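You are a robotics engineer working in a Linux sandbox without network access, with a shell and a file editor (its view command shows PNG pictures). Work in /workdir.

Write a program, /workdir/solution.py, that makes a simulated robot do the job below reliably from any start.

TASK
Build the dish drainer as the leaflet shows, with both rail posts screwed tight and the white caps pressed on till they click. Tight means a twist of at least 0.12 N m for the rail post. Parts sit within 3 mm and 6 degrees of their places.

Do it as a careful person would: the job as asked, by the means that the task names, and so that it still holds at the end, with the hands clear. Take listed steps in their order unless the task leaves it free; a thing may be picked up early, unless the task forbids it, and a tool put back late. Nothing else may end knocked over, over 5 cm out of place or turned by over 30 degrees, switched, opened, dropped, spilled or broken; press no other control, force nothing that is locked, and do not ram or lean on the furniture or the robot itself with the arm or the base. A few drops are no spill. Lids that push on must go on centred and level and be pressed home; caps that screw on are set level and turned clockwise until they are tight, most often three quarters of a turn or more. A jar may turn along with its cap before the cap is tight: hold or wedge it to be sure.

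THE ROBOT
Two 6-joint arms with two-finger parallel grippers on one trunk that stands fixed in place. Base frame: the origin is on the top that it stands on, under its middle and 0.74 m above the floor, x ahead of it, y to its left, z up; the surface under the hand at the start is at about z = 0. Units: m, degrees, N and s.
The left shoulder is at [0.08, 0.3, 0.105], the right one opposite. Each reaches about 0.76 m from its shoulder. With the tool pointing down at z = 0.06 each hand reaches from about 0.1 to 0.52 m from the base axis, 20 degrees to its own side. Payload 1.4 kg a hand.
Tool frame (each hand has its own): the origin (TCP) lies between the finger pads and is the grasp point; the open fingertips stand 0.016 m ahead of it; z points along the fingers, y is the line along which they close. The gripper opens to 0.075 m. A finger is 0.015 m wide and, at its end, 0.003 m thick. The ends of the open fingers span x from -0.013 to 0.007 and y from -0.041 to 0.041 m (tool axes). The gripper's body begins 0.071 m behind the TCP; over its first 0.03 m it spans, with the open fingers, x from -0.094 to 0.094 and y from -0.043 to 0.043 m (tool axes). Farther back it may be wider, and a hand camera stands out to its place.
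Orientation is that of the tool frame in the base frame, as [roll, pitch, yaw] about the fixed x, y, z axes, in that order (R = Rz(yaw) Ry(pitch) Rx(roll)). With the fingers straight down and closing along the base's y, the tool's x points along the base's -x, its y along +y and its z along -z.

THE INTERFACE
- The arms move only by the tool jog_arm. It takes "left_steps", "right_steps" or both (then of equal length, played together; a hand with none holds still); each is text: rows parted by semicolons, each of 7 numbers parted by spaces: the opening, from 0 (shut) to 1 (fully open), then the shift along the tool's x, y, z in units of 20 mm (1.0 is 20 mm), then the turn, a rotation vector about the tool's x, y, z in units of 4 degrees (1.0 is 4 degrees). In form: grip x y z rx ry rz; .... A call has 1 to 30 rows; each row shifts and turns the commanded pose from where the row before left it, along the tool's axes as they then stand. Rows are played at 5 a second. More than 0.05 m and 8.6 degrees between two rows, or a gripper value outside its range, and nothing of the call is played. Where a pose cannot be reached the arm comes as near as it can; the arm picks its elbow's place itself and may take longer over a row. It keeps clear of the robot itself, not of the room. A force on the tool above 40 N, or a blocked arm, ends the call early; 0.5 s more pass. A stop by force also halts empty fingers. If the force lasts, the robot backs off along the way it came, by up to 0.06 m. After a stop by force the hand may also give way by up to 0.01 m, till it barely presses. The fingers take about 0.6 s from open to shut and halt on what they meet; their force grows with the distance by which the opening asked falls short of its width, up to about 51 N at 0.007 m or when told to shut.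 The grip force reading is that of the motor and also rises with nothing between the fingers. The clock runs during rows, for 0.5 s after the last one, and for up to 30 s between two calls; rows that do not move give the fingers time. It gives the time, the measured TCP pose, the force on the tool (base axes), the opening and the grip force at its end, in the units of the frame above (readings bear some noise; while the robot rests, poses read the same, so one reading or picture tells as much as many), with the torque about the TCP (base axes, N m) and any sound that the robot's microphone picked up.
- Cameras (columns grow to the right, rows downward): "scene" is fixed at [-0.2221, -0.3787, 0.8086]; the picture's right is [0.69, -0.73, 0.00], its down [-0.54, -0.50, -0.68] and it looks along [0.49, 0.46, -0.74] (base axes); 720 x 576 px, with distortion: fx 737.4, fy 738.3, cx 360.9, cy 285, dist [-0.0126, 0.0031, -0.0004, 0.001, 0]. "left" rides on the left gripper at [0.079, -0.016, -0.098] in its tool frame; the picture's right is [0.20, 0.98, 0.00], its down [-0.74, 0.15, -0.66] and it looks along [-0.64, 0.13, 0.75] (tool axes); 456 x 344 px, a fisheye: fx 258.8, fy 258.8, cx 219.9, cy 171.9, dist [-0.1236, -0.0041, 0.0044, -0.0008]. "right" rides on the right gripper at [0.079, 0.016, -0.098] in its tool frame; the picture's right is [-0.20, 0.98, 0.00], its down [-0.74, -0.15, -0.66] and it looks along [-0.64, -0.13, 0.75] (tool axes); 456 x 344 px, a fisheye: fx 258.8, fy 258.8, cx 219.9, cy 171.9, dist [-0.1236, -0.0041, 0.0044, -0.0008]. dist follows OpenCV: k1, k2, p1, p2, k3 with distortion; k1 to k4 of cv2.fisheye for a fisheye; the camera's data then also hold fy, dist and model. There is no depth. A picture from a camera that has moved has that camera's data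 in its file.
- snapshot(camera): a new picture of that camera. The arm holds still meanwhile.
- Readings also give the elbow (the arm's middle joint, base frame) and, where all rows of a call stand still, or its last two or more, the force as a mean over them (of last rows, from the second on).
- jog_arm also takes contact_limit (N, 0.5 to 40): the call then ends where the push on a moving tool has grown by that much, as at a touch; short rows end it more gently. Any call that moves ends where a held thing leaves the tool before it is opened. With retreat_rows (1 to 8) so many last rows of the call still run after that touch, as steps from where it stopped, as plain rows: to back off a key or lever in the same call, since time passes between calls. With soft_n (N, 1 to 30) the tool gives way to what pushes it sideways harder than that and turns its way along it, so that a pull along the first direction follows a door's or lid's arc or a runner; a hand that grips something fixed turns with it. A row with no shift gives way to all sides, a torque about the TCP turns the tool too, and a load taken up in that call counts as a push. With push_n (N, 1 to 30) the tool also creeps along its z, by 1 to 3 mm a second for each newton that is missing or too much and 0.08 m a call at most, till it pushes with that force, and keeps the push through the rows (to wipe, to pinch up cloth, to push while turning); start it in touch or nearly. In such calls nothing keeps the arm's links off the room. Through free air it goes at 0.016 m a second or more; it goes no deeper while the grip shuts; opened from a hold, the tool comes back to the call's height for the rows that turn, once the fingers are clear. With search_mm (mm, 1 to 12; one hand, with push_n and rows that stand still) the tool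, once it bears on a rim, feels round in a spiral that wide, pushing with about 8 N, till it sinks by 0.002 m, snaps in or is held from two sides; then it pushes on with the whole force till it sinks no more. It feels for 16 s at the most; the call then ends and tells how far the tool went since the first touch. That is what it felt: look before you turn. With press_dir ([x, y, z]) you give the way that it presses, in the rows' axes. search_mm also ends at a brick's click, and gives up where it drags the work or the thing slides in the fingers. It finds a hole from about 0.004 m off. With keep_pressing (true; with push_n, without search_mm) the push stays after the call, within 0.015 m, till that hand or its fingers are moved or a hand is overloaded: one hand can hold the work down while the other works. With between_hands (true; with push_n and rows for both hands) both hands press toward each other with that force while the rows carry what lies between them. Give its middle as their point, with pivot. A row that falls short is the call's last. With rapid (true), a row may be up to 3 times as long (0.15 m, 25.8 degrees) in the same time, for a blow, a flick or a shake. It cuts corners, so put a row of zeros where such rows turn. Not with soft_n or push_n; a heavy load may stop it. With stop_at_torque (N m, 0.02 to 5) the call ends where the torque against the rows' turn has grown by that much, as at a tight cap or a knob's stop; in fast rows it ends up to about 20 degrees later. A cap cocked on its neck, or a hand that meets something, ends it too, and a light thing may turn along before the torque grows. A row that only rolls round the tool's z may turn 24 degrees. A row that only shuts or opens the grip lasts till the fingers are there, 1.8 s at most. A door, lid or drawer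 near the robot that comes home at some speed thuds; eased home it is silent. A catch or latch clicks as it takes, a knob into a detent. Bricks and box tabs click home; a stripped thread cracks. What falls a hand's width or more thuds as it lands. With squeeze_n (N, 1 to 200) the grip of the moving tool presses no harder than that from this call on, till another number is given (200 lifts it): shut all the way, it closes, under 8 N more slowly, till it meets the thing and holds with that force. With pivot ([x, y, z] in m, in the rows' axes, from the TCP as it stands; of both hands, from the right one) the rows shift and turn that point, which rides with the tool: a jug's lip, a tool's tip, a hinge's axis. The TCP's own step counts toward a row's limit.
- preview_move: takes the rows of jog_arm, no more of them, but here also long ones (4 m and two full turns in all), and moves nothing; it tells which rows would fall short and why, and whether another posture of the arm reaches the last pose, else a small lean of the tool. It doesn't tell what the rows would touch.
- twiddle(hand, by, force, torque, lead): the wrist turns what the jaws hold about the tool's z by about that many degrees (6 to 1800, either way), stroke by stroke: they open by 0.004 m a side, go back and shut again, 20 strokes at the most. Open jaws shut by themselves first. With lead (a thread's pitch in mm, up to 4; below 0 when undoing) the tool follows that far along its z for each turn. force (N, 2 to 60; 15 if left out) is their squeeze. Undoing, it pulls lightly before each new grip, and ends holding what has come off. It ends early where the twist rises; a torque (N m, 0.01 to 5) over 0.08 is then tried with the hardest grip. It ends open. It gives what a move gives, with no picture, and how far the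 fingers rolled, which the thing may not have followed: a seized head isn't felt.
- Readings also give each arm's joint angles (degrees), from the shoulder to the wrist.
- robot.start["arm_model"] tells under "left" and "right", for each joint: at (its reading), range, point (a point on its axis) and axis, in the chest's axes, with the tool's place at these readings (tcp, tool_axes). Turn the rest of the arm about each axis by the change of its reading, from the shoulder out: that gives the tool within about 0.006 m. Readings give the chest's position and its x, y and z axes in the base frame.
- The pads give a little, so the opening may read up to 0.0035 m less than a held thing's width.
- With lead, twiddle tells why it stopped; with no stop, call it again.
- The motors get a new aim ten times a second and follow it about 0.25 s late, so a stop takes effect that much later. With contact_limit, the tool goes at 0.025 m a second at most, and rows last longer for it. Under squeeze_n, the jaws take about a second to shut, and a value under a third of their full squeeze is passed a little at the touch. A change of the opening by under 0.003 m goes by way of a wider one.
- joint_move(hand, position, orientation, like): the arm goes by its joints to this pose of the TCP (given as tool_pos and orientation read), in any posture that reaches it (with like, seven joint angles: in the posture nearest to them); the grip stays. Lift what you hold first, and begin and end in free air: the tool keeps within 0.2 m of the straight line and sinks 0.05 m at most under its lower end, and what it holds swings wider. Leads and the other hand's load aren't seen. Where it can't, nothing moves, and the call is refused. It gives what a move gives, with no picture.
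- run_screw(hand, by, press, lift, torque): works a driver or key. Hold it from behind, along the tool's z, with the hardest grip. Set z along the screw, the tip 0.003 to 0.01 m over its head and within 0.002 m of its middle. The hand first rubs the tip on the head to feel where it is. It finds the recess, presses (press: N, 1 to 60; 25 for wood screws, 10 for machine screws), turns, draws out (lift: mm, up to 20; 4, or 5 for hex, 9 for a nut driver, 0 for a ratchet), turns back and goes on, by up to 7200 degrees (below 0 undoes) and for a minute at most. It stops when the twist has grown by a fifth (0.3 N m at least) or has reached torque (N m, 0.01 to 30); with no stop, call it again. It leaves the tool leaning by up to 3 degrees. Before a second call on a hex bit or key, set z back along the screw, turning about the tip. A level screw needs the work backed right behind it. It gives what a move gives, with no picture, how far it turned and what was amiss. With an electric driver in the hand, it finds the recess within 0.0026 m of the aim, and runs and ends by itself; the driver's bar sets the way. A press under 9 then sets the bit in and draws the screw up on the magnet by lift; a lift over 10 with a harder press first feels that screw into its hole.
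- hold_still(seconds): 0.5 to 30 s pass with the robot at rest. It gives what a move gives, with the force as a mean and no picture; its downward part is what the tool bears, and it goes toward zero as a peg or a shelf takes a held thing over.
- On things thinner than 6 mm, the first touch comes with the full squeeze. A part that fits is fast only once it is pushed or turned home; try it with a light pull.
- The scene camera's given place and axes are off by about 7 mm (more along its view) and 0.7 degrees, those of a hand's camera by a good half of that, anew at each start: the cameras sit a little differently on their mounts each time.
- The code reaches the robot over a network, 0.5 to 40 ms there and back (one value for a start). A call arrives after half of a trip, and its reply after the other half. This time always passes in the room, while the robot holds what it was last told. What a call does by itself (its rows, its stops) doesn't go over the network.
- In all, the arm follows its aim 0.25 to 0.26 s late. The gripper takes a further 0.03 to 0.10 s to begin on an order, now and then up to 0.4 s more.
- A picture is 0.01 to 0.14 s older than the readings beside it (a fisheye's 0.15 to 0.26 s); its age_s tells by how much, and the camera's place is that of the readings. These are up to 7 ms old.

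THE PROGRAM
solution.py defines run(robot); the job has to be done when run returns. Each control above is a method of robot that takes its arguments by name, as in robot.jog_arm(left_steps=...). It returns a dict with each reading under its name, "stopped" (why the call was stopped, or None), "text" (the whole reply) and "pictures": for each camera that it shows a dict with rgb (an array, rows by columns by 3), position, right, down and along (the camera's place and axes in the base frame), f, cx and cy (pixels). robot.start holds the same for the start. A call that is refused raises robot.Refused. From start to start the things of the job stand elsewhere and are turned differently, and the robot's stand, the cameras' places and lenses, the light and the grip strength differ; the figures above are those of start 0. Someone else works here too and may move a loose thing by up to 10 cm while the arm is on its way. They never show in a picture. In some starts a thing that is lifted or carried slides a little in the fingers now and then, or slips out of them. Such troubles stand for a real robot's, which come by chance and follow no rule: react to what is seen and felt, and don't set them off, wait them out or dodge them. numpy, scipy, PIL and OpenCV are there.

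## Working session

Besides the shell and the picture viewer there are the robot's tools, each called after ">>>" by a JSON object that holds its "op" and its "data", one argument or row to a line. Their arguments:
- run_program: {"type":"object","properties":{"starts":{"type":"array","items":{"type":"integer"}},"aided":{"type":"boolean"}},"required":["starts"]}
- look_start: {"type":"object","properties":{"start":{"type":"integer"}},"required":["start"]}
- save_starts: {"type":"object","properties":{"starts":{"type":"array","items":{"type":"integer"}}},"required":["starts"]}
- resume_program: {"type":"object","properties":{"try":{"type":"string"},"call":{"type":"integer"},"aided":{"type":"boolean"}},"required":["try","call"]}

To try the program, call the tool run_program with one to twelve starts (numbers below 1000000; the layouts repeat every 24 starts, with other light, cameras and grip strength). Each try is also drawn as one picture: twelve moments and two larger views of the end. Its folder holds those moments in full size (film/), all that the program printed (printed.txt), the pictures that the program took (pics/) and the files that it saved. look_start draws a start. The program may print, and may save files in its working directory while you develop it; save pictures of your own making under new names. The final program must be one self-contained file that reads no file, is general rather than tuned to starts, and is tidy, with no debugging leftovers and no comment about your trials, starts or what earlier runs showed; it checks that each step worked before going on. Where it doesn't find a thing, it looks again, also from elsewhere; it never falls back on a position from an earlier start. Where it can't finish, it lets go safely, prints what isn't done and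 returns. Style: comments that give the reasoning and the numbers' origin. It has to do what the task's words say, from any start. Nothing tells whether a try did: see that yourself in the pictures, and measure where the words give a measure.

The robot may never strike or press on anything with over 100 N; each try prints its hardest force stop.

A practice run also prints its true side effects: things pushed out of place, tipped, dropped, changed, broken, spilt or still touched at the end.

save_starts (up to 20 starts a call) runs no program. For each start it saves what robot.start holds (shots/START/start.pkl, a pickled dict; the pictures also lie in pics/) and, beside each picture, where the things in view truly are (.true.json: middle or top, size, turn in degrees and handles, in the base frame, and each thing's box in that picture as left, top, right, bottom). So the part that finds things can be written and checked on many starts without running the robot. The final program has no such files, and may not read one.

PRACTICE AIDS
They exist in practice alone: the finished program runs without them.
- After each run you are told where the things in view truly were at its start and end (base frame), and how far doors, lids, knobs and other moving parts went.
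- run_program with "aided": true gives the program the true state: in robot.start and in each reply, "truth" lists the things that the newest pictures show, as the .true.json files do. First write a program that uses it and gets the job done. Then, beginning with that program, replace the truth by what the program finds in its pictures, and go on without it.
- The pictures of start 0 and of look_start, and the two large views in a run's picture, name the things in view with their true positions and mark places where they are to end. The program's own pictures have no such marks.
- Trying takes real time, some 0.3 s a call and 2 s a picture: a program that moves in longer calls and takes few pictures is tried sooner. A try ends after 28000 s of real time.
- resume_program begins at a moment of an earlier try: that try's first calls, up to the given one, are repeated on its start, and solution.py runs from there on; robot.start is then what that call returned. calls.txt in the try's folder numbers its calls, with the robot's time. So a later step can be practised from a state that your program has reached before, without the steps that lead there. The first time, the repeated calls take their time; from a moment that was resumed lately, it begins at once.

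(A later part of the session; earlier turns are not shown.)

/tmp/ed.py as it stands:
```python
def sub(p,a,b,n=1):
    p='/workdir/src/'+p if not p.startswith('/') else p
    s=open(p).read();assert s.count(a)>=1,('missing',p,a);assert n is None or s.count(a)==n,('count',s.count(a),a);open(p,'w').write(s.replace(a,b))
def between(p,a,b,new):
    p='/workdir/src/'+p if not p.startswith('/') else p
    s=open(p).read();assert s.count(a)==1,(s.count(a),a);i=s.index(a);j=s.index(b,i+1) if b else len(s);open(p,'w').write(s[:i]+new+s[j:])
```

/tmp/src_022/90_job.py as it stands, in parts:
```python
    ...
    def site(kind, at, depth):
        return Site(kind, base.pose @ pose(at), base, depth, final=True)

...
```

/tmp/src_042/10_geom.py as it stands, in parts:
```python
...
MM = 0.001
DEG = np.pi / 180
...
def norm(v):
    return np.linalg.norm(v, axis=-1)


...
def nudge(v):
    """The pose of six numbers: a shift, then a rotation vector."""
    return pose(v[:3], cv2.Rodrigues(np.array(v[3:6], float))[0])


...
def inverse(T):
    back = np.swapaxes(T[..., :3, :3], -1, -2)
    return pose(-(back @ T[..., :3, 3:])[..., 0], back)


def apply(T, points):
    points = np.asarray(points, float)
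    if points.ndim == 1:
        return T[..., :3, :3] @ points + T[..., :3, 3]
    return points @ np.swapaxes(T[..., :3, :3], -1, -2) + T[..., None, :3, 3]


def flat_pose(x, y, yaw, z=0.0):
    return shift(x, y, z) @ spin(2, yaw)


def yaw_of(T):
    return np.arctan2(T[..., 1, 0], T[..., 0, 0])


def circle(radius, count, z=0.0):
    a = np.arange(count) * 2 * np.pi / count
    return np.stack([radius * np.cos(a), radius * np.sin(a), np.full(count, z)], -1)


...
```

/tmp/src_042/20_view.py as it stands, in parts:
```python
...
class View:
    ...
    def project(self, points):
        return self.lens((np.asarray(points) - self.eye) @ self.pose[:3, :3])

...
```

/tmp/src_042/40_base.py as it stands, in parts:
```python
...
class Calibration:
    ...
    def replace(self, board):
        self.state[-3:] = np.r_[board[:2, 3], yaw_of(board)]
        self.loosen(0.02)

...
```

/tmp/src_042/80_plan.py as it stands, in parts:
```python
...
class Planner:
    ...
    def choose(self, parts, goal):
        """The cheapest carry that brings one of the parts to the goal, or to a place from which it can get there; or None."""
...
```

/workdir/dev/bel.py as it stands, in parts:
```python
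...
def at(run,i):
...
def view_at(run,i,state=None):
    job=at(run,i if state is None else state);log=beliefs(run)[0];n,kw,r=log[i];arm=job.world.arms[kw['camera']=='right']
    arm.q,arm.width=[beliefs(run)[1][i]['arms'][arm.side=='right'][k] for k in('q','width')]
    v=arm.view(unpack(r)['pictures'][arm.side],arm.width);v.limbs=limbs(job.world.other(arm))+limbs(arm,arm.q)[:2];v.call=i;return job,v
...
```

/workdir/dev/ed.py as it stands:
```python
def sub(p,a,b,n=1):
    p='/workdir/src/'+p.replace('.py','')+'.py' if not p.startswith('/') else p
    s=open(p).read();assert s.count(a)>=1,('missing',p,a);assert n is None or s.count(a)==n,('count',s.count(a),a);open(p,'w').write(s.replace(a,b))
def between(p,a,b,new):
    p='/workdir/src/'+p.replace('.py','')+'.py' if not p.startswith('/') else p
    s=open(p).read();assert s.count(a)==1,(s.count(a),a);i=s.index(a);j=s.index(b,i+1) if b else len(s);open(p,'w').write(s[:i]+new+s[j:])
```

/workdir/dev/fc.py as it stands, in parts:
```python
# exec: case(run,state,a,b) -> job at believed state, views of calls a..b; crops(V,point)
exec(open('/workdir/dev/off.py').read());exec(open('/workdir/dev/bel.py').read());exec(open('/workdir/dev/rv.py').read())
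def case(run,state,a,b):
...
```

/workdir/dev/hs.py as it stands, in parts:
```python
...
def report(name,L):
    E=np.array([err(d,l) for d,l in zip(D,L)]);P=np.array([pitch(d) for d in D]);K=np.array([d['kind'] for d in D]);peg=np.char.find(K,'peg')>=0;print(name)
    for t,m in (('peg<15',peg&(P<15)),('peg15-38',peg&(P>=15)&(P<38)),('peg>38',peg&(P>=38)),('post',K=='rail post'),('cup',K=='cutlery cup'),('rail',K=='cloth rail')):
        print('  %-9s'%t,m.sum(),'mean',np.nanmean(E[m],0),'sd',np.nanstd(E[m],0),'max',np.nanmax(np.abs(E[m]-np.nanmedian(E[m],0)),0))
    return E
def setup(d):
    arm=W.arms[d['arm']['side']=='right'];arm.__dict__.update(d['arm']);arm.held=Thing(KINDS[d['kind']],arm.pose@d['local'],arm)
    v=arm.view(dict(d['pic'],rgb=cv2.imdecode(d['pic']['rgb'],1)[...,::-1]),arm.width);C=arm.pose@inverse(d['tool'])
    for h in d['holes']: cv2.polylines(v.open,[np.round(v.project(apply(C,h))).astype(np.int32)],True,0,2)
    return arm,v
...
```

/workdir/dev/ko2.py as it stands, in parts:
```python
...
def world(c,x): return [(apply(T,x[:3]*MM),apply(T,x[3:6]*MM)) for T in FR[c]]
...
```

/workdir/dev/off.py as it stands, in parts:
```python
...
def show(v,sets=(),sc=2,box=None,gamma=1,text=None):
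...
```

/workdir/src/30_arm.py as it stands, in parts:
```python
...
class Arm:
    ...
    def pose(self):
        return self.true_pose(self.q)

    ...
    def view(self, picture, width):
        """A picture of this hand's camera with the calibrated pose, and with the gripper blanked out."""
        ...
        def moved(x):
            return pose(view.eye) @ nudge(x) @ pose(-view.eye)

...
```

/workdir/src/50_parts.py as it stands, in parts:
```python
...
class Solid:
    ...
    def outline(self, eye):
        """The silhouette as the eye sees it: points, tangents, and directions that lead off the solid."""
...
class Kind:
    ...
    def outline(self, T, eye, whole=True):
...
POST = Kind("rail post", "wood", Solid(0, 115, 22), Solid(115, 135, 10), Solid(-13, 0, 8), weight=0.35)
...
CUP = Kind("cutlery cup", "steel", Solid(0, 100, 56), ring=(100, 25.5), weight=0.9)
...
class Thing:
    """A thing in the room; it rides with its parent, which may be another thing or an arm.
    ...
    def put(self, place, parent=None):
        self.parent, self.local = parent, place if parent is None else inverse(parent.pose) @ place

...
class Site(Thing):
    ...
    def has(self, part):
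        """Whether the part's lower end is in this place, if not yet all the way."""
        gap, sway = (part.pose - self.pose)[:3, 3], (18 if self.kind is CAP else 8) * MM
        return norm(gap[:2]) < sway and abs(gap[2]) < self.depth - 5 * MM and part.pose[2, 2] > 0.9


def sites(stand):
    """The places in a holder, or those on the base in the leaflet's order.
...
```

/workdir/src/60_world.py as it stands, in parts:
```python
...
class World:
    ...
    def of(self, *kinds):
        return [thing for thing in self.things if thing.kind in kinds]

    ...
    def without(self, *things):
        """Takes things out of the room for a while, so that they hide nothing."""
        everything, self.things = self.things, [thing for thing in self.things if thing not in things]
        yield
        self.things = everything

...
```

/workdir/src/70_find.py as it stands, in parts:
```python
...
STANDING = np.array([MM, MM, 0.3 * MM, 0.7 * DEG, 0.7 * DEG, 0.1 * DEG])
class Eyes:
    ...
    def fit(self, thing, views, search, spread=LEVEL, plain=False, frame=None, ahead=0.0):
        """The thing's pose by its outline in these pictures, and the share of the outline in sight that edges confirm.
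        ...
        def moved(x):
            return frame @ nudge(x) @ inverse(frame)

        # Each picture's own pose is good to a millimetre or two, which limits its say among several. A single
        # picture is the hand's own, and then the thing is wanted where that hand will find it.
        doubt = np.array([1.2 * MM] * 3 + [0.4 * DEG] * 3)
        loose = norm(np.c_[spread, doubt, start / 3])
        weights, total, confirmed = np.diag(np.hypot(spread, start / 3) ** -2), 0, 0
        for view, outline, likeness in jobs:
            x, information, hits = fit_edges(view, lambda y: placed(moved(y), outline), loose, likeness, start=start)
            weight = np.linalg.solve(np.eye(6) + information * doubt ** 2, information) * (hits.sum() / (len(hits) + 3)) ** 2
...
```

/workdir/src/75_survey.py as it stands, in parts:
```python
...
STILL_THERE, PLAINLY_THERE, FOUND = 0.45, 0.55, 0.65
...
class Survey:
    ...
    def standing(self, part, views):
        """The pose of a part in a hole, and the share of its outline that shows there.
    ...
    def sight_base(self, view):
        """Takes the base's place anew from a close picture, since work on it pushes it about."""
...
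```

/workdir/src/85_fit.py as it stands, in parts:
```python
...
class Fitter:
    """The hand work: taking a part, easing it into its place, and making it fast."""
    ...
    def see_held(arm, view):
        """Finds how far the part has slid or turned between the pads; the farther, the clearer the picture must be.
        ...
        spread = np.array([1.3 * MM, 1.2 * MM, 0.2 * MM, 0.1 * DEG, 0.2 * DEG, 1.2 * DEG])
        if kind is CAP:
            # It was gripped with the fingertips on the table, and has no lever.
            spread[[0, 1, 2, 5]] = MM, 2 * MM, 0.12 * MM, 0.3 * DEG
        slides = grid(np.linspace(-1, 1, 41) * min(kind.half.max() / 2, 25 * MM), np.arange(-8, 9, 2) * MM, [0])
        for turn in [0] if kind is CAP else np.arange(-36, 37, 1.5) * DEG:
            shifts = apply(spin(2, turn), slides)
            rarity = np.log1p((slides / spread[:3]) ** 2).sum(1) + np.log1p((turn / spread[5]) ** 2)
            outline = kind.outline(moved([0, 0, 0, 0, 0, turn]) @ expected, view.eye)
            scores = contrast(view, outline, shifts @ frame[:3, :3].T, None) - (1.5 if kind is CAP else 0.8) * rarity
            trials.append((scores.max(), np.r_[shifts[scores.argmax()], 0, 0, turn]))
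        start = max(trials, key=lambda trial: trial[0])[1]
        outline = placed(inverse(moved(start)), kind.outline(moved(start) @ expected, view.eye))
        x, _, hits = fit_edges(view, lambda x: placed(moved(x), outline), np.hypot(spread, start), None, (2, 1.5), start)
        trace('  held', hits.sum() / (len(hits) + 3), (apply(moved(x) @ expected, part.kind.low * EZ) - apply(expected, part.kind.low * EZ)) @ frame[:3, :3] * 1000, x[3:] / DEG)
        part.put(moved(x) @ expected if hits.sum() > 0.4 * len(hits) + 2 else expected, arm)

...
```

```bash
cd /workdir; diff -r src /tmp/src_042 && echo same; ls /tmp/held.pkl /tmp/rep | head; cat > /tmp/h1.py <<'E'
import sys;sys.argv=sys.argv[:1]
exec(open('/workdir/dev/hs.py').read());exec(open('/workdir/dev/bel.py').read())
_t=trace
trace=lambda *a:None
L=[]
for d in D:
    arm,v=setup(d);Fitter.see_held(arm,v);L.append(arm.held.local)
report('now',L)
trace=lambda *a:print(*a)
job,v=view_at('042_start94',462,461); Fitter.see_held(job.world.arms[0],v)
E
time python3 /tmp/h1.py
```

```text
same
/tmp/held.pkl

/tmp/rep:
024_start0.pkl
024_start17.pkl
024_start22.pkl
024_start23.pkl
024_start3.pkl
024_start9.pkl
026_start0.pkl
now
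  peg<15    28 mean [0.32 0.99 0.03] sd [3.29 1.62 0.62] max [11.31  5.09  1.4 ]
  peg15-38  103 mean [-1.36  0.68 -0.04] sd [1.25 1.86 0.95] max [ 5.24 14.59  3.25]
  peg>38    102 mean [-1.26 -1.09 -0.17] sd [1.43 2.02 0.91] max [4.7  4.55 2.06]
  post      48 mean [-1.57 -3.73 -1.95] sd [0.92 2.66 1.95] max [2.26 8.05 4.01]
  cup       18 mean [-4.26 -0.18  0.51] sd [1.08 1.22 1.19] max [3.02 2.46 2.76]
  rail      18 mean [ 0.32 -0.26 -0.32] sd [0.9  1.44 1.39] max [2.21 3.58 3.3 ]
  held 0.7611940298507462 [15.97 48.37  0.1 ] [  0.     0.01 -35.65]
real	2m24.556s
user	2m23.150s
sys	0m0.836s
```

```bash
cd /workdir; cat > /tmp/e.py <<'E'
exec(open('/workdir/dev/ed.py').read())
sub('85_fit','''            return frame @ nudge(x) @ inverse(frame)

''','''            return frame @ nudge(x) @ inverse(frame)

        def outline_at(x):
            """An edge that is seen end-on falls on a few pixels, which must not count many times."""
            edges = kind.outline(moved(x) @ expected, view.eye)
            apart = np.unique(view.project(edges[0]) // 2, axis=0, return_index=True)[1]
            return [each[apart] for each in edges]

''')
sub('85_fit','''            outline = kind.outline(moved([0, 0, 0, 0, 0, turn]) @ expected, view.eye)
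''','''            outline = outline_at([0, 0, 0, 0, 0, turn])
''')
sub('85_fit','''kind.outline(moved(start) @ expected, view.eye))''','''outline_at(start))''')
E
python3 /tmp/e.py; time python3 /tmp/h1.py
```

```text
now
  peg<15    28 mean [0.34 0.97 0.04] sd [3.28 1.63 0.61] max [11.31  5.09  1.4 ]
  peg15-38  103 mean [-1.33  0.64 -0.05] sd [1.25 1.83 0.94] max [ 5.28 14.52  3.23]
  peg>38    102 mean [-1.31 -1.04 -0.17] sd [1.4  1.98 0.91] max [4.68 4.43 2.06]
  post      48 mean [-1.6  -3.77 -1.96] sd [0.96 2.63 1.95] max [2.13 8.17 4.  ]
  cup       18 mean [-4.26 -0.18  0.51] sd [1.08 1.22 1.19] max [3.02 2.46 2.76]
  rail      18 mean [ 0.33 -0.25 -0.32] sd [0.88 1.42 1.39] max [2.18 3.64 3.32]
  held 0.559322033898305 [0.99 0.21 0.07] [ 0.    0.03 -0.17]
real	2m29.500s
user	2m28.246s
sys	0m0.705s
```

```bash
cd /workdir; grep -n "" runs/042_start94/out.txt | sed -n 18,110p | cut -c1-170
```

```text
18:[73]   gripped 20.90 55.20
19:[77]   base 96 107 [-0.05 -0.22] 0.04
20:[77]   held 0.68 [ 3.09  0.59 -0.02] [-0.    0.02 -0.38]
21:[77]   offer side -1 (-5, 0) give [-5.54  2.22  8.56] [4.74 8.78] lever 63.15 K [ 0.6  -0.07  0.52]
22:[78]       settle 0 [-1.58 -0.5  -0.83] [ 0.03 -0.03 -0.04  0.43  0.15 -0.02]
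23:[79]       settle 1 [-0.14 -0.88  0.08] [ 0.05 -0.2   0.06  0.27 -0.19  0.15]
24:[80]       settle 2 [-0.12 -0.27  0.31] [ 0.06 -0.13  0.02  0.15 -0.1   0.16]
25:[81]     end [-6.6   1.15  2.24] [12.53 -0.59] [0.53 0.34 2.3 ]
26:[82]     end [ 6.7   3.36 -4.76] [11.03 -0.94] [-6.13  2.98  1.6 ]
27:[83]     end [ 5.86  0.8  -6.6 ] [-0.57  0.28] [ 6.16 -0.7  10.5 ]
28:[84]   started [-1.46 -2.06  7.08] [-3.6 -5.7  7.2]
29:[87]   wiggled rail post 4.57
30:[88]   stroke left 19 26.00
31:[93]   base 144 148 [-0.16  0.05] -0.08
32:[93]   seated 0.18 [-0.21  0.36  0.49] [ 0.07 -0.11]
33:[94] SETBACK
34:Setback: the post is not between the fingers.
35:[95] locate rail post [312.91 100.66  85.5 ]
36:[111]   base 171 180 [-0.03  0.01] 0.07
37:[111]   base 222 222 [0.6  0.67] 0.12
38:[111]   base 140 149 [0.03 0.18] 0.04
39:[111]   base 230 230 [0.01 0.05] -0.05
40:[111]   base 171 180 [-0.04 -0.05] 0.01
41:[111]   base 222 222 [0.11 0.11] 0.02
42:[111]   base 139 148 [0.02 0.  ] 0.01
43:[111]   base 230 230 [0.03 0.01] -0.02
44:[111]   sight rail post 0.34 [313.36 101.32  85.5 ] [-0.03 -0.05] [ 0.   -0.03]
45:[111]   fallen 0.23 -0.46 0 0 [308.82  50.34  18.32] [-0.02 -1.   -0.02]
46:[111]   fallen 0.14 -0.51 0 0 [307.09 -21.85  16.87] [-0.05 -1.    0.02]
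47:[111]   fallen 0.25 0.12 0.01 0 [308.95  48.95  27.24] [-0.05 -1.   -0.  ]
48:[111]   fallen 0.15 -0.48 0.01 0 [304.61 -15.48  24.69] [-0.05  1.    0.  ]
49:[111]   fallen 0.30 0.14 0.03 0 [288.03  43.99  40.7 ] [-0.36 -0.93  0.05]
50:[111]   darker [-0.17 -0.19]
51:[111]   in hole rail post 0.34 [313.39 101.4   85.5 ] [ 0. -0.  1.]
52:[130]   base 171 180 [-0.03 -0.01] 0.01
53:[130]   base 222 222 [0.06 0.05] 0.01
54:[130]   base 139 148 [ 0.02 -0.01] 0.01
55:[130]   base 230 230 [0.02 0.01] -0.01
56:[130]   base 230 230 [0.29 0.34] 0.11
57:[130]   base 219 219 [-0.25 -0.11] -0.02
58:[130]   base 223 228 [0.23 0.08] -0.03
59:[130]   base 179 187 [-0.31  0.1 ] 0.04
60:[130]   base 69 69 [ 0.01 -0.26] -0.00
61:[130]   base 171 180 [-0. -0.] 0.00
62:[130]   base 222 222 [0.03 0.02] 0.01
63:[130]   base 139 148 [0.01 0.03] 0.00
64:[130]   base 230 230 [ 0.03 -0.  ] -0.00
65:[130]   base 229 229 [0.13 0.2 ] 0.05
66:[130]   base 219 219 [-0.1  -0.04] -0.02
67:[130]   base 223 228 [0.1  0.06] -0.01
68:[130]   base 180 187 [-0.13  0.04] 0.02
69:[130]   base 69 69 [ 0.03 -0.16] -0.01
70:[130]   sight rail post 0.36 [312.23 101.37  85.51] [-0.95 -0.15] [-0.18 -0.04]
71:[130]   fallen 0.29 0.48 0 0 [-93.91 -72.54  11.  ] [-0. -1.  0.]
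72:[130]   fallen 0.21 -0.46 0 0 [305.5   36.46  10.62] [-0.02 -1.   -0.02]
73:[130]   fallen 0.27 0.38 0.01 0 [-70.98 -87.94  25.3 ] [ 0.06 -1.    0.03]
74:[130]   fallen 0.22 0.09 0.01 0 [306.57  41.66  33.1 ] [-0.1  -0.99  0.07]
75:[130]   fallen 0.26 0.41 0.03 0 [302.91  51.06  38.98] [0.01 1.   0.  ]
76:[130]   fallen 0.22 0.34 0.03 0 [-50.94 -86.59  37.94] [-0.45  0.85 -0.28]
77:[130]   darker [0. 0.]
78:[130]   in hole rail post 0.36 [313.36 101.56  85.5 ] [-0. -0.  1.]
79:[164]   base 171 180 [ 0.   -0.01] -0.00
80:[164]   base 222 222 [0.02 0.  ] 0.00
81:[164]   base 139 148 [-0.    0.03] 0.00
82:[164]   base 230 230 [ 0.03 -0.  ] -0.00
83:[164]   base 229 229 [0.09 0.16] 0.04
84:[164]   base 219 219 [-0.06 -0.03] -0.01
85:[164]   base 223 228 [0.05 0.05] -0.01
86:[164]   base 180 187 [-0.08  0.03] 0.01
87:[164]   base 69 69 [ 0.03 -0.11] -0.01
88:[164]   base 27 27 [-0.69  0.37] 0.05
89:[164]   base 25 25 [-0.03 -0.08] -0.00
90:[164]   base 11 11 [-0.2   0.25] 0.03
91:[164]   base 130 130 [-0.06  0.05] -0.02
92:[164]   base 83 83 [-0.11 -0.16] 0.04
93:[164]   base unseen 0 0
94:[164]   base 43 43 [0.22 0.19] 0.01
95:[164]   base unseen 0 0
96:[164]   base 224 228 [-0.01  0.06] 0.01
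97:[164]   base 109 111 [ 0.06 -0.21] -0.02
98:[164]   base 171 180 [0.01 0.01] 0.00
99:[164]   base 222 222 [-0.01  0.07] 0.01
100:[164]   base 141 150 [0.   0.02] 0.00
101:[164]   base 230 230 [0.01 0.01] 0.00
102:[164]   base 231 231 [0.04 0.1 ] 0.02
103:[164]   base 219 219 [-0.03 -0.05] -0.01
104:[164]   base 223 228 [ 0.04 -0.01] -0.01
105:[164]   base 182 189 [-0.01  0.  ] 0.00
106:[164]   base 69 69 [ 0.05 -0.13] -0.01
107:[164]   base 27 27 [-0.2   0.08] 0.01
108:[164]   base 25 25 [-0.   -0.07] -0.00
109:[164]   base 11 11 [-0.08  0.13] 0.01
110:[164]   base 130 130 [-0.04  0.01] -0.01
```

```bash
cd /workdir; cat > /tmp/e.py <<'E'
exec(open('/workdir/dev/ed.py').read())
between('75_survey','''        The holes are so wide that a peg may lean''','''    def sight_base(self''','''        The holes are so wide that a peg may lean by about 8 degrees; the cup, or a post whose thread has not caught,
        may jam at up to 30.
        """
        kind, (x, y, z) = part.kind, part.pose[:3, 3]
        fits, upright = [self.eyes.fit(part, views, 4 * MM, STANDING)], flat_pose(x, y, yaw_of(part.pose), z)
        rings = [circle(k * (7 if kind is CUP else 4) * DEG, max(6 * k, 1)) for k in range({CUP: 5, POST: 8}.get(kind, 3))]
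        with self.world.without(part):
            for count, ring in enumerate(rings if fits[0][1] < 0.85 else []):
                if kind is POST and count > 2 and any(support > FOUND for _, support in fits):
                    break
                for lean in ring:
                    rise = kind.half[0] * (np.sin(norm(lean)) - norm(part.pose[:2, 2]))
                    fits.append(self.eyes.fit(Thing(kind, upright @ nudge(np.r_[0, 0, rise, lean])), views, 2 * MM, STANDING))
        return max(fits, key=lambda fit: np.nan_to_num(fit[1]) + 0.12 * (fit is fits[0]))

''')
E
python3 /tmp/e.py
cat > /tmp/h2.py <<'E'
exec(open('/workdir/dev/off.py').read());exec(open('/workdir/dev/bel.py').read())
trace=lambda *a:print(*a)
vs=[view_at('042_start94',i)[1] for i in (100,104,107,111)]
job=at('042_start94',111);w=job.world
for p in w.of(POST): print(p.middle*1000,p.parent and p.parent.kind.name)
post=[p for p in w.of(POST) if p.parent is job.survey.base][0]
t=time.time();pl,s=job.survey.standing(post,vs);print(s,pl[:3,3]*1000,pl[:2,2]/DEG,time.time()-t)
ims=[]
for v in vs:
    c=v.project(apply(pl,POST.middle)[None])[0]
    ims.append(show(v,[v.project(POST.outline(pl,v.eye)[0])],3,(c[0]-70,c[1]-70,c[0]+70,c[1]+70)))
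cv2.imwrite('/workdir/v/m.png',np.hstack(ims))
E
python3 /tmp/h2.py; sed -n 1,269p src/70_find.py | grep -n "def fit" -A48 | head -90
```

```text
[313.39 101.4   85.5 ] base
[ 398.56 -250.97   79.5 ] holder of the posts
0.6990291262135923 [312.82  99.89  31.06] [-15.98  -4.14] 1.2463796138763428
227:    def fit(self, thing, views, search, spread=LEVEL, plain=False, frame=None, ahead=0.0):
228-        """The thing's pose by its outline in these pictures, and the share of the outline in sight that edges confirm.
229-
230-        It is searched so far along x and y round its expected place, or round a point ahead of that along x.
231-        A frame gives other axes, and another pivot, for the search and the spread. With plain, edges of any colour count.
232-        Out of sight, the share is not a number.
233-        """
234-        T, kind, jobs = thing.pose, thing.kind, []
235-        for view in views:
236-            # Colour is no help with steel, nor with wood in front of the wooden base.
237-            backed = np.isfinite(self.world.depths(view.eye, unit(thing.middle - view.eye), self.world.of(BASE)))
238-            colourless = plain or kind is CUP or (kind is not BASE and "wood" in kind.colour and backed)
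239-            colour = "shaded white" if kind is CAP and len(views) == 1 and not backed else kind.colour
240-            outline = kind.outline(T, view.eye, colourless)
241-            usable = self.in_sight(view, outline[0], [thing])
242-            if usable.mean() > 0.2:
243-                jobs.append((view, [part[usable] for part in outline], None if colourless else self.likeness(view, colour)))
244-        if not jobs:
245-            return T, np.nan
246-        if frame is None:
247-            frame = pose(T[:3, 3] if abs(T[2, 2]) > 0.8 else thing.middle)
248-        search = np.broadcast_to(search, 2)
249-        pitch = max(1.2 * MM, np.sqrt(search.prod()) / 18)
250-        steps = grid(*[np.linspace(-1, 1, 2 * max(int(far / pitch), 1) + 1) for far in search])
251-        shifts = steps * search + [ahead, 0]
252-        scores = sum(contrast(view, outline, shifts @ frame[:3, :2].T, likeness) for view, outline, likeness in jobs)
253-        start = np.r_[shifts[(scores - 0.15 * np.abs(scores) * norm(shifts / search)).argmax()], np.zeros(4)]
254-
255-        def moved(x):
256-            return frame @ nudge(x) @ inverse(frame)
257-
258-        # Each picture's own pose is good to a millimetre or two, which limits its say among several. A single
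259-        # picture is the hand's own, and then the thing is wanted where that hand will find it.
260-        doubt = np.array([1.2 * MM] * 3 + [0.4 * DEG] * 3)
261-        loose = norm(np.c_[spread, doubt, start / 3])
262-        weights, total, confirmed = np.diag(np.hypot(spread, start / 3) ** -2), 0, 0
263-        for view, outline, likeness in jobs:
264-            x, information, hits = fit_edges(view, lambda y: placed(moved(y), outline), loose, likeness, start=start)
265-            weight = np.linalg.solve(np.eye(6) + information * doubt ** 2, information) * (hits.sum() / (len(hits) + 3)) ** 2
266-            weights, total, confirmed = weights + weight, total + weight @ x, confirmed + hits.sum()
267-        if len(jobs) > 1:
268-            x = np.linalg.solve(weights, total)
269-        return moved(x) @ T, confirmed / (3 + sum(len(job[1][0]) for job in jobs))
```

View /workdir/v/m.png

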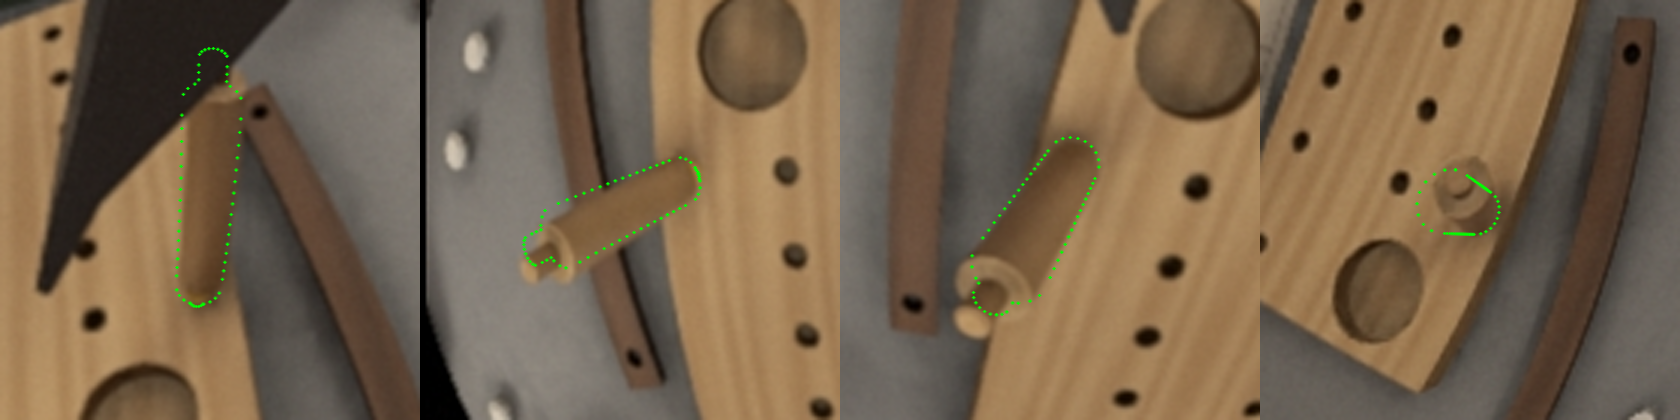

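```bash
cd /workdir; cat > /tmp/e.py <<'E'
exec(open('/workdir/dev/ed.py').read())
between('75_survey','''        rings = [circle(k * (7 if''','''        return max(fits, key=lambda fit: np.nan_to_num(fit[1]) + 0.12''','''        rings = [circle(k * (7 if kind is CUP else 4) * DEG, max(6 * k, 1)) for k in range(8)]
        rounds = [(0.85, rings[:5 if kind is CUP else 3])] + [(PLAINLY_THERE, rings[3:])] * (kind is POST)
        with self.world.without(part):
            for enough, leans in rounds:
                for lean in np.concatenate(leans) if max(support for _, support in fits) < enough else []:
                    rise = kind.half[0] * (np.sin(norm(lean)) - norm(part.pose[:2, 2]))
                    fits.append(self.eyes.fit(Thing(kind, upright @ nudge(np.r_[0, 0, rise, lean])), views, 2 * MM, STANDING))
''')
E
python3 /tmp/e.py
cat >> /tmp/h2.py <<'E'
post.put(pl,job.survey.base)
for k in range(2):
    pl,s=job.survey.standing(post,vs);print(s,pl[:3,3]*1000,pl[:2,2]/DEG);post.put(pl,job.survey.base)
goal=sites(job.survey.base)[0];print(goal.has(post))
c=job.planner.choose([post],goal);print(c.arm.side,c.cost,job.planner.cost,c.site is goal,c.site.middle,np.arctan2(c.hold[0,2],-c.hold[2,2])/DEG)
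E
python3 /tmp/h2.py
```

```text
[313.39 101.4   85.5 ] base
[ 398.56 -250.97   79.5 ] holder of the posts
0.8104265402843602 [313.26 100.72  31.78] [-18.04  -7.56] 3.440023183822632
0.8293838862559242 [313.11 100.33  31.8 ] [-17.97  -7.61]
0.8238095238095238 [312.96 100.06  31.83] [-17.93  -7.59]
True
left 1.3647987265725872 2.765340821659234 True [0.31 0.1  0.09] 18.0
```

View /workdir/v/m.png

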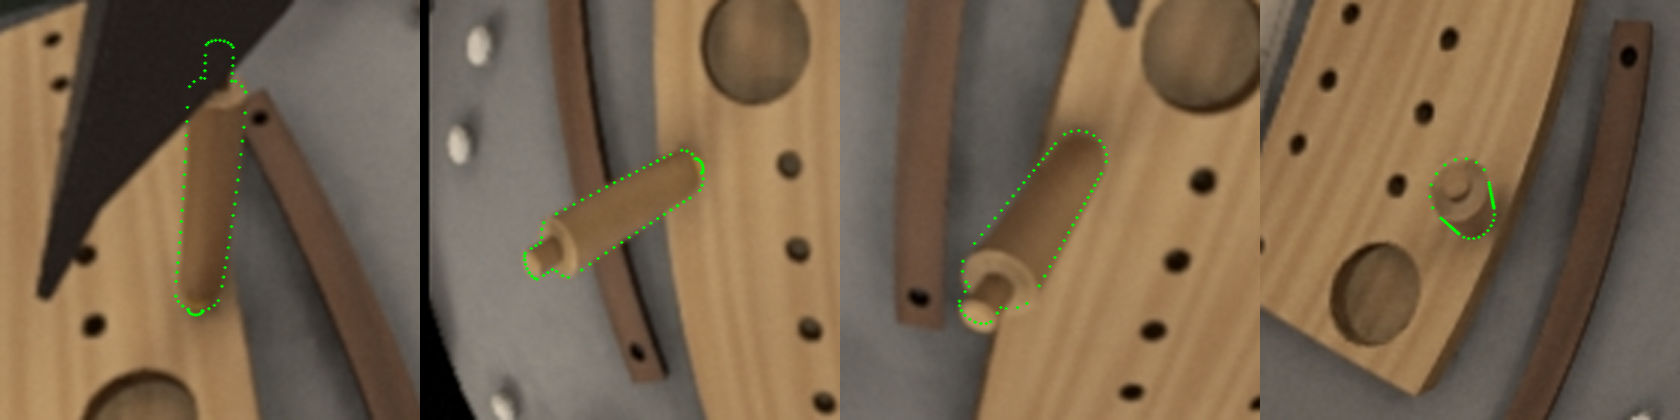

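```bash
cd /workdir; cat dev/logwrap.py; sed -n '/    def move/,/    def grip/p' src/30_arm.py
```

```text
import pickle, time, sys, os, glob, json, traceback
np.set_printoptions(precision=2, suppress=True, linewidth=200)
RESUME = None
ROBOT = []
def trace(*a): print('[%d]' % (len(ROBOT[-1].log) - 1) if ROBOT else '', *['%.2f' % x if isinstance(x, (float, np.floating)) else x for x in a])
def load_log(d):
    out = []
    with open(d + '/log.pkl', 'rb') as f:
        try:
            while True: out.append(pickle.load(f))
        except EOFError: pass
    if isinstance(out[0], list):
        out = out[0]; fs = sorted(glob.glob(d + '/pics/*.png'), key=lambda f: int(os.path.basename(f).split('_')[0]))
        def P(f): return dict(json.load(open(f[:-4] + '.json')), rgb=np.fromfile(f, np.uint8))
        out[0][2]['pictures'] = {f.split('_')[-1][:-4]: P(f) for f in fs[:3]}; fs = fs[3:]
        for e in out:
            if e[0] == 'snapshot': e[2]['pictures'] = {e[1]['camera']: P(fs.pop(0))}
    return out
def pack(r): return dict(r, pictures={k: dict(p, rgb=cv2.imencode('.png', np.asarray(p['rgb'])[..., ::-1])[1]) for k, p in r.get('pictures', {}).items()})
def unpack(r): return dict(r, pictures={k: dict(p, rgb=cv2.imdecode(p['rgb'], 1)[..., ::-1].copy()) for k, p in r.get('pictures', {}).items()})
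class End(BaseException): pass
class Logged:
    """Logs calls; first replays `past` (a loaded log)."""
    def __init__(s, robot, past=()):
        ROBOT.append(s); s.r = robot; s.past = past; s.log = []; s.f = open('log.pkl', 'wb') if robot else None
        s.Refused = robot.Refused if robot else type('Refused', (Exception,), {})
        s.start = unpack(past[0][2]) if past else robot.start
        s.add(past[0] if past else ('start', {}, pack(robot.start)))
    def add(s, e):
        s.log.append(e)
        if s.f: pickle.dump(e, s.f); s.f.flush()
    def __getattr__(s, name):
        if name.startswith('__'): raise AttributeError(name)
        def call(**kw):
            if len(s.log) < len(s.past):
                e = s.past[len(s.log)]; assert e[0] == name, (len(s.log), e[0], name); s.add(e)
                if isinstance(e[2], str): raise s.Refused(e[2])
                if len(s.log) == len(s.past): print('--- live from here')
                return unpack(e[2])
            if not s.r: raise End()
            t = time.time()
            try: r = getattr(s.r, name)(**kw)
            except s.Refused as e:
                s.add((name, kw, str(e))); raise
            s.add((name, kw, dict(pack(r), real=time.time() - t)))
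            return r
        return call
def run(robot):
    out = sys.stdout; sys.stderr = sys.stdout = open('out.txt', 'w', buffering=1); t = time.time()
    try: main(Logged(robot, load_log('/workdir/runs/' + RESUME[0])[:RESUME[1] + 1] if RESUME else ()))
    except Exception: traceback.print_exc(limit=-4, file=sys.stdout)
    finally: print('real', round(time.time() - t), 'cpu', round(time.process_time())); sys.stdout.close(); sys.stderr = sys.stdout = out


# ---- checkpoints: state_<call>.pkl
G = {}; FROM = None
def skip(job, goal): return False
def checkpoint(job):
    robot = ROBOT[-1] if ROBOT else None
    if not robot or not robot.r: return
    w, e = job.world, job.eyes; names = {id(v): k for k, v in globals().items() if isinstance(v, Kind)}
    def T(t): return dict(kind=names.get(id(t.kind)) or [s.__dict__ for s in t.kind.solids], parent=w.things.index(t.parent) if t.parent in w.things else None, attrs={k: v for k, v in t.__dict__.items() if k not in ('kind', 'parent')})
    pickle.dump(dict(arms=[{k: v for k, v in a.__dict__.items() if k not in ('robot', 'held', 'reply')} for a in w.arms], things=[T(t) for t in w.things], unseen=[T(t) for t in w.unseen],
                     cal=(e.calibration.state, e.calibration.doubt), grey=[e.grey[a] for a in w.arms], rng=w.random.bit_generator.state), open('state_%d.pkl' % (len(robot.log) - 1), 'wb'))
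def restore(job, run, call):
    d = pickle.load(open('/workdir/runs/%s/state_%d.pkl' % (run, call), 'rb')); w, e = job.world, job.eyes
    def T(t):
        if isinstance(t['kind'], str): kind = globals()[t['kind']]
        else:
            ss = [Solid(0, 1, 1) for _ in t['kind']]; [s.__dict__.update(x) for s, x in zip(ss, t['kind'])]; kind = Kind('obstacle', None, *ss)
        th = Thing(kind, pose()); th.__dict__.update(t['attrs']); return th
    w.things = [T(t) for t in d['things']]; w.unseen = [T(t) for t in d['unseen']]; w.table = w.things[0]; w.random.bit_generator.state = d['rng']
    for th, t in zip(w.things, d['things']): th.parent = None if t['parent'] is None else w.things[t['parent']]
    for a, x, g in zip(w.arms, d['arms'], d['grey']): a.__dict__.update(x); e.grey[a] = g
    job.survey.clutter = [t for t in w.things if t.kind.colour is None and abs(t.kind.high - CLUTTER_HEIGHT) < 1e-6]; job.survey.base = w.of(BASE)[0]; e.calibration = Calibration(w.arms, pose()); e.calibration.state, e.calibration.doubt = d['cal']
def resumed(robot, run, call, offline=False):
    """A job restored at a checkpoint; offline, the rest of the log is replayed."""
    log = load_log('/workdir/runs/' + run); r = Logged(robot, log if offline else log[:call + 1])
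    for x in log[1:call + 1]: r.add(x)
    job = G['j'] = Job(r); restore(job, run, call); return job
def main(robot):
    job = G['j'] = resumed(robot.r, *FROM) if FROM else Job(robot)
    missing = job.build(); job.persist(job.withdraw); trace('END missing', missing, job.world.arms[0].reply['clock'])
    def move(self, path, still=0, forces=np.zeros(3), point=np.zeros(3)):
        """Leads the joints through a path, a row for each entry, while a point of the tool pushes with these forces."""
        way = np.clip((self.aim - self.strain - self.q) / (self.loads(self.q)[0] + 1e-6), -1, 1)
        aims, self.strain = self.aims(self.within_limits(path, point), self.q, way, forces, point)
        self.jog(self.rows(aims + aims[-1:] * still))

    def settle(self, path, point):
        """Follows a path through free air, then corrects by the readings till a point of the tool is where it should be.

        A joint that has to turn back gets less than its full friction added, so that it stops short rather than beyond.
        """
        self.move(path, still=1, point=point)
        q, friction = self.within_limits(path, point)[-1], self.loads(path[-1])[0]
        for _ in range(3):
            miss = q - self.q
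            trace('      settle', _, self.rates(q, point) @ miss * 1000, miss / DEG)
            if norm(self.rates(q, point) @ miss * [1, 1, 0.3]) < 0.8 * MM:
                break
            pull = np.maximum(np.sign(miss) * (self.aim - self.strain - self.q), TURN_BACK * friction)
            aim = np.where(np.abs(miss) > 0.08 * DEG, q + self.strain + np.sign(miss) * pull, self.aim)
            self.jog(self.rows([np.clip(aim, *self.limits.T)] * 2))

    def grip(self, opening, **options):
        def moved(x):
            return pose(view.eye) @ nudge(x) @ pose(-view.eye)

        shifts = grid(*[np.arange(-12, 12.1, 1.2) * MM] * 3)
        start = shifts[contrast(view, (points, tangents, outward), shifts, dark).argmax()]
        x, _, hits = fit_edges(view, lambda x: (apply(moved(x), points), tangents, outward),
                               [4 * MM] * 3 + [0.25 * DEG] * 3, dark, (3, 2, 1.5), np.r_[start, 0, 0, 0])
        if hits.mean() > 0.7:
            self.mount = inverse(moved(x)) @ view.pose
```

```bash
cd /workdir; grep -h -B8 "  at \[" runs/04[2]_start*/out.txt runs/03[23]_start*/out.txt | grep -E "pitch|  at \[" | awk '/pitch/{k=$2" "$3} /  at \[/{print k" | "$0}' > /tmp/ats.txt; python3 - <<'E'
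import re,numpy as np,collections
D=collections.defaultdict(list)
for l in open('/tmp/ats.txt'):
    k=l.split(' | ')[0].replace(' left','').replace(' right','');m=re.search(r'at \[([^\]]*)\] tips (\S+)',l);v=np.array(m.group(1).split(),float);D[k].append(np.r_[v,float(m.group(2))])
for k,v in D.items():
    v=np.array(v);n=np.linalg.norm(v[:,:3],axis=1);print(k,len(v),np.percentile(n,[50,90,99]).round(1),[tuple(x) for x in v[np.argsort(-n)[:5]].round(1).tolist()])
E
grep -v "base \|settle\|    end\|fallen" runs/042_start140/out.txt | sed -n 1,200p | grep -v "turned\|seated" | head -60 | cut -c1-170
```

```text
rail post 98 [1.2 2.9 9.7] [(-4.3, 8.5, 5.2, 12.9), (-2.7, 7.9, 4.9, 11.8), (-2.5, 2.9, 5.5, 8.6), (0.8, 2.8, 5.4, 8.2), (2.9, 1.9, 4.7, 7.7)]
cloth rail 35 [1.6 2.1 6.6] [(0.2, -0.3, 8.5, 9.2), (1.1, -0.4, 2.4, 1.9), (2.2, 0.4, 0.1, 0.6), (0.4, -0.2, 2.1, 1.3), (1.4, 0.5, 1.4, 0.8)]
cutlery cup 39 [1.  1.8 3.5] [(-3.3, -0.2, -2.6, 59.2), (-2.0, -0.8, -1.1, 61.6), (-1.4, -0.3, -1.7, 38.8), (1.4, 1.2, 0.1, 64.2), (-1.0, 1.1, -0.9, 62.4)]
plate peg 342 [0.9 1.6 2.4] [(-3.0, -1.4, -0.5, 38.1), (-2.9, 0.2, -1.2, 37.8), (-2.3, -0.6, -2.0, 66.6), (-1.8, 1.0, -1.3, 41.2), (-1.4, 0.5, -1.8, 40.7)]
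glass peg 104 [1.2 6.3 7.6] [(4.1, -2.8, 5.8, 1.8), (3.8, -0.0, 6.5, 2.8), (4.3, -1.5, 5.9, 2.1), (5.7, 1.0, 4.8, 2.1), (-5.1, -2.5, 4.7, 3.4)]
cap 110 [1.1 1.9 2.6] [(6.2, 5.0, -1.2, 0.8), (2.0, -0.0, 1.7, 1.3), (1.2, -2.0, -0.4, -0.5), (1.9, 1.3, 0.3, 1.1), (0.6, -1.6, 1.6, 1.0)]
[65] leaflet [0.43 0.02 0.  ] 1.03 0.92
[65]   guess holder of the plate pegs 0.49 0.75 [357.73 344.03  11.02] [0. 0. 1.]
[65]   holder [357.73 344.01] 169.27 [0.92 0.91 0.94 0.82 0.85 0.75 0.83 0.79 0.88 0.68]
[65]   holder [357.73 344.01] -10.73 [0.68 0.88 0.79 0.83 0.75 0.85 0.82 0.94 0.91 0.92]
[65]   guess holder of the posts 0.58 0.79 [ 215.01 -232.26   11.05] [-0.  0.  1.]
[65]   holder [ 215.03 -232.22] 173.61 [0.17 0.13 0.   0.04 0.08]
[65]   holder [ 215.05 -232.3 ] -6.46 [0.   0.14 0.03 0.06 0.15]
[65]   guess cloth rail 0.74 0.98 [161.79  83.82   8.05] [0. 0. 1.]
[65]   guess cutlery cup 0.57 0.83 [  51.38 -110.93   50.07] [-0. -0.  1.]
[65]   guess cap 0.45 0.98 [ 150.84 -125.85    9.02] [ 0. -0.  1.]
[65]   guess cap 0.39 0.97 [112.61 204.26   9.06] [-0.  0.  1.]
[65]   guess cap 0.30 0.95 [ 417.28 -253.19    8.87] [-0.  0.  1.]
[65]   darker [-1.07  0.64]
[65]   darker [-0.96  0.29]
[65]   in hole glass peg 0.45 [312.26  -2.9   77.5 ] [-0.01 -0.    1.  ]
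[65]   in hole glass peg 0.44 [237.97   7.42  77.5 ] [ 0. -0.  1.]
[65]   in hole glass peg 0.42 [229.03 -56.96  77.5 ] [0. 0. 1.]
[65]   in hole glass peg 0.45 [312.26  -2.9   77.5 ] [-0.01 -0.    1.  ]
[65]   in hole glass peg 0.44 [237.97   7.42  77.5 ] [ 0. -0.  1.]
[65]   in hole glass peg 0.42 [229.03 -56.96  77.5 ] [0. 0. 1.]
[65]   in hole glass peg 0.45 [312.26  -2.9   77.5 ] [-0.01 -0.    1.  ]
[65]   in hole glass peg 0.44 [237.97   7.42  77.5 ] [ 0. -0.  1.]
[65]   in hole glass peg 0.42 [229.03 -56.96  77.5 ] [0. 0. 1.]
[104]   in hole glass peg 0.44 [312.26  -2.9   77.5 ] [-0.01 -0.    1.  ]
[104]   in hole glass peg 0.45 [237.97   7.42  77.5 ] [ 0.   -0.01  1.  ]
[104]   in hole glass peg 0.37 [229.03 -56.96  77.5 ] [0. 0. 1.]
[104] rail post left pitch 50.00 cost 5.44 [ 220.39 -197.64   33.02] to [393.26 187.77  85.5 ] t 236.30
[108]   sight rail post 0.74 [ 225.56 -196.89   33.01] [5.12 0.83] [47.36 32.25]
[113]   at [-1.12 -0.32  0.89] tips 3.29 [ 0.7 -0.8  3.2]
[114]   gripped 20.70 58.20
[118]   held 0.81 [-2.24 -3.53  0.37] [0.   0.13 0.2 ]
[118]   offer side -1 (-5, 0) give [-5.67  1.95  6.79] [5.74 8.03] lever 65.45 K [ 0.84 -0.06  0.87]
[125]   started [-2.89  1.19  5.44] [-6.1  1.9  5.4]
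[128]   wiggled rail post 2.89
[129]   stroke left 17 26.00
[210]   sight holder of the plate pegs 0.93 [356.77 344.03  11.  ] [-0.96  0.02] [ 0. -0.]
[210]   sight holder of the posts 0.93 [ 220.55 -240.52   11.01] [ 5.52 -8.31] [0.01 0.01]
[210]   sight cloth rail 0.97 [162.34  83.21   8.09] [ 0.55 -0.61] [0.01 0.05]
[210]   sight cutlery cup 0.88 [  52.38 -110.56   50.04] [0.99 0.38] [-0.02 -0.02]
[210]   sight cap 0.95 [ 151.07 -126.13    9.04] [ 0.24 -0.28] [0. 0.]
[210]   sight cap 0.91 [112.18 203.82   8.87] [-0.43 -0.45] [0.02 0.06]
[210]   sight cap 0.86 [ 418.44 -253.54    8.87] [ 1.16 -0.35] [-0.  0.]
[210]   sight rail post 0.64 [ 244.35 -320.85   10.95] [ 0.72 -2.16] [56.91  6.63]
[210]   sight glass peg 0.93 [ 132.69 -147.21    5.93] [-0.68 -0.09] [57.24  2.53]
[210]   sight glass peg 0.98 [ 239.49 -127.4     5.91] [ 1.56 -0.45] [ 49.58 -28.71]
[210]   sight glass peg nan [-128.52 -227.91    6.  ] [0. 0.] [55.62 13.76]
[210] rail post right pitch 66.00 cost 38.58 [ 244.35 -320.85   10.95] to [364.81  -7.17  85.5 ] t 489.20
[213]   sight rail post 0.83 [ 245.14 -324.61   12.03] [ 0.83 -4.06] [56.88  6.93]
[218]   at [-4.29  8.46  5.25] tips 12.93 [ 3.1 -0.9  9.2]
[220]   gripped 19.60 53.60
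[221]   drawn aside [-21.25] [-11.58]
[225] SETBACK
[240] rail post right pitch 65.79 cost 4.66 [ 257.87 -298.65  544.2 ] to [364.92  -7.42  85.5 ] t 526.00
[244]   held 0.54 [-6.57 27.21  0.1 ] [  0.     0.02 -14.37]
[244]   offer side -1 (-5, 0) give [-4.55  3.45  9.46] [ 3.05 11.92] lever 105.16 K [ 0.66 -0.09  0.46]
[252]   started [  3.78 -12.01  -1.  ] [ 0.5 -4.5  3.2]
[255]   wiggled rail post 16.95
[259]   held 0.65 [-2.2  -5.51 -0.04] [ 0.   -0.06  2.52]
[259]   offer side -1 (-8, 0) give [-7.03  2.44  9.24] [ 6.82 10.8 ] lever 107.05 K [ 0.53 -0.05  0.53]
[264]   started [-24.04 -28.74 -27.13] [-2.  -4.4 -1.7]
```

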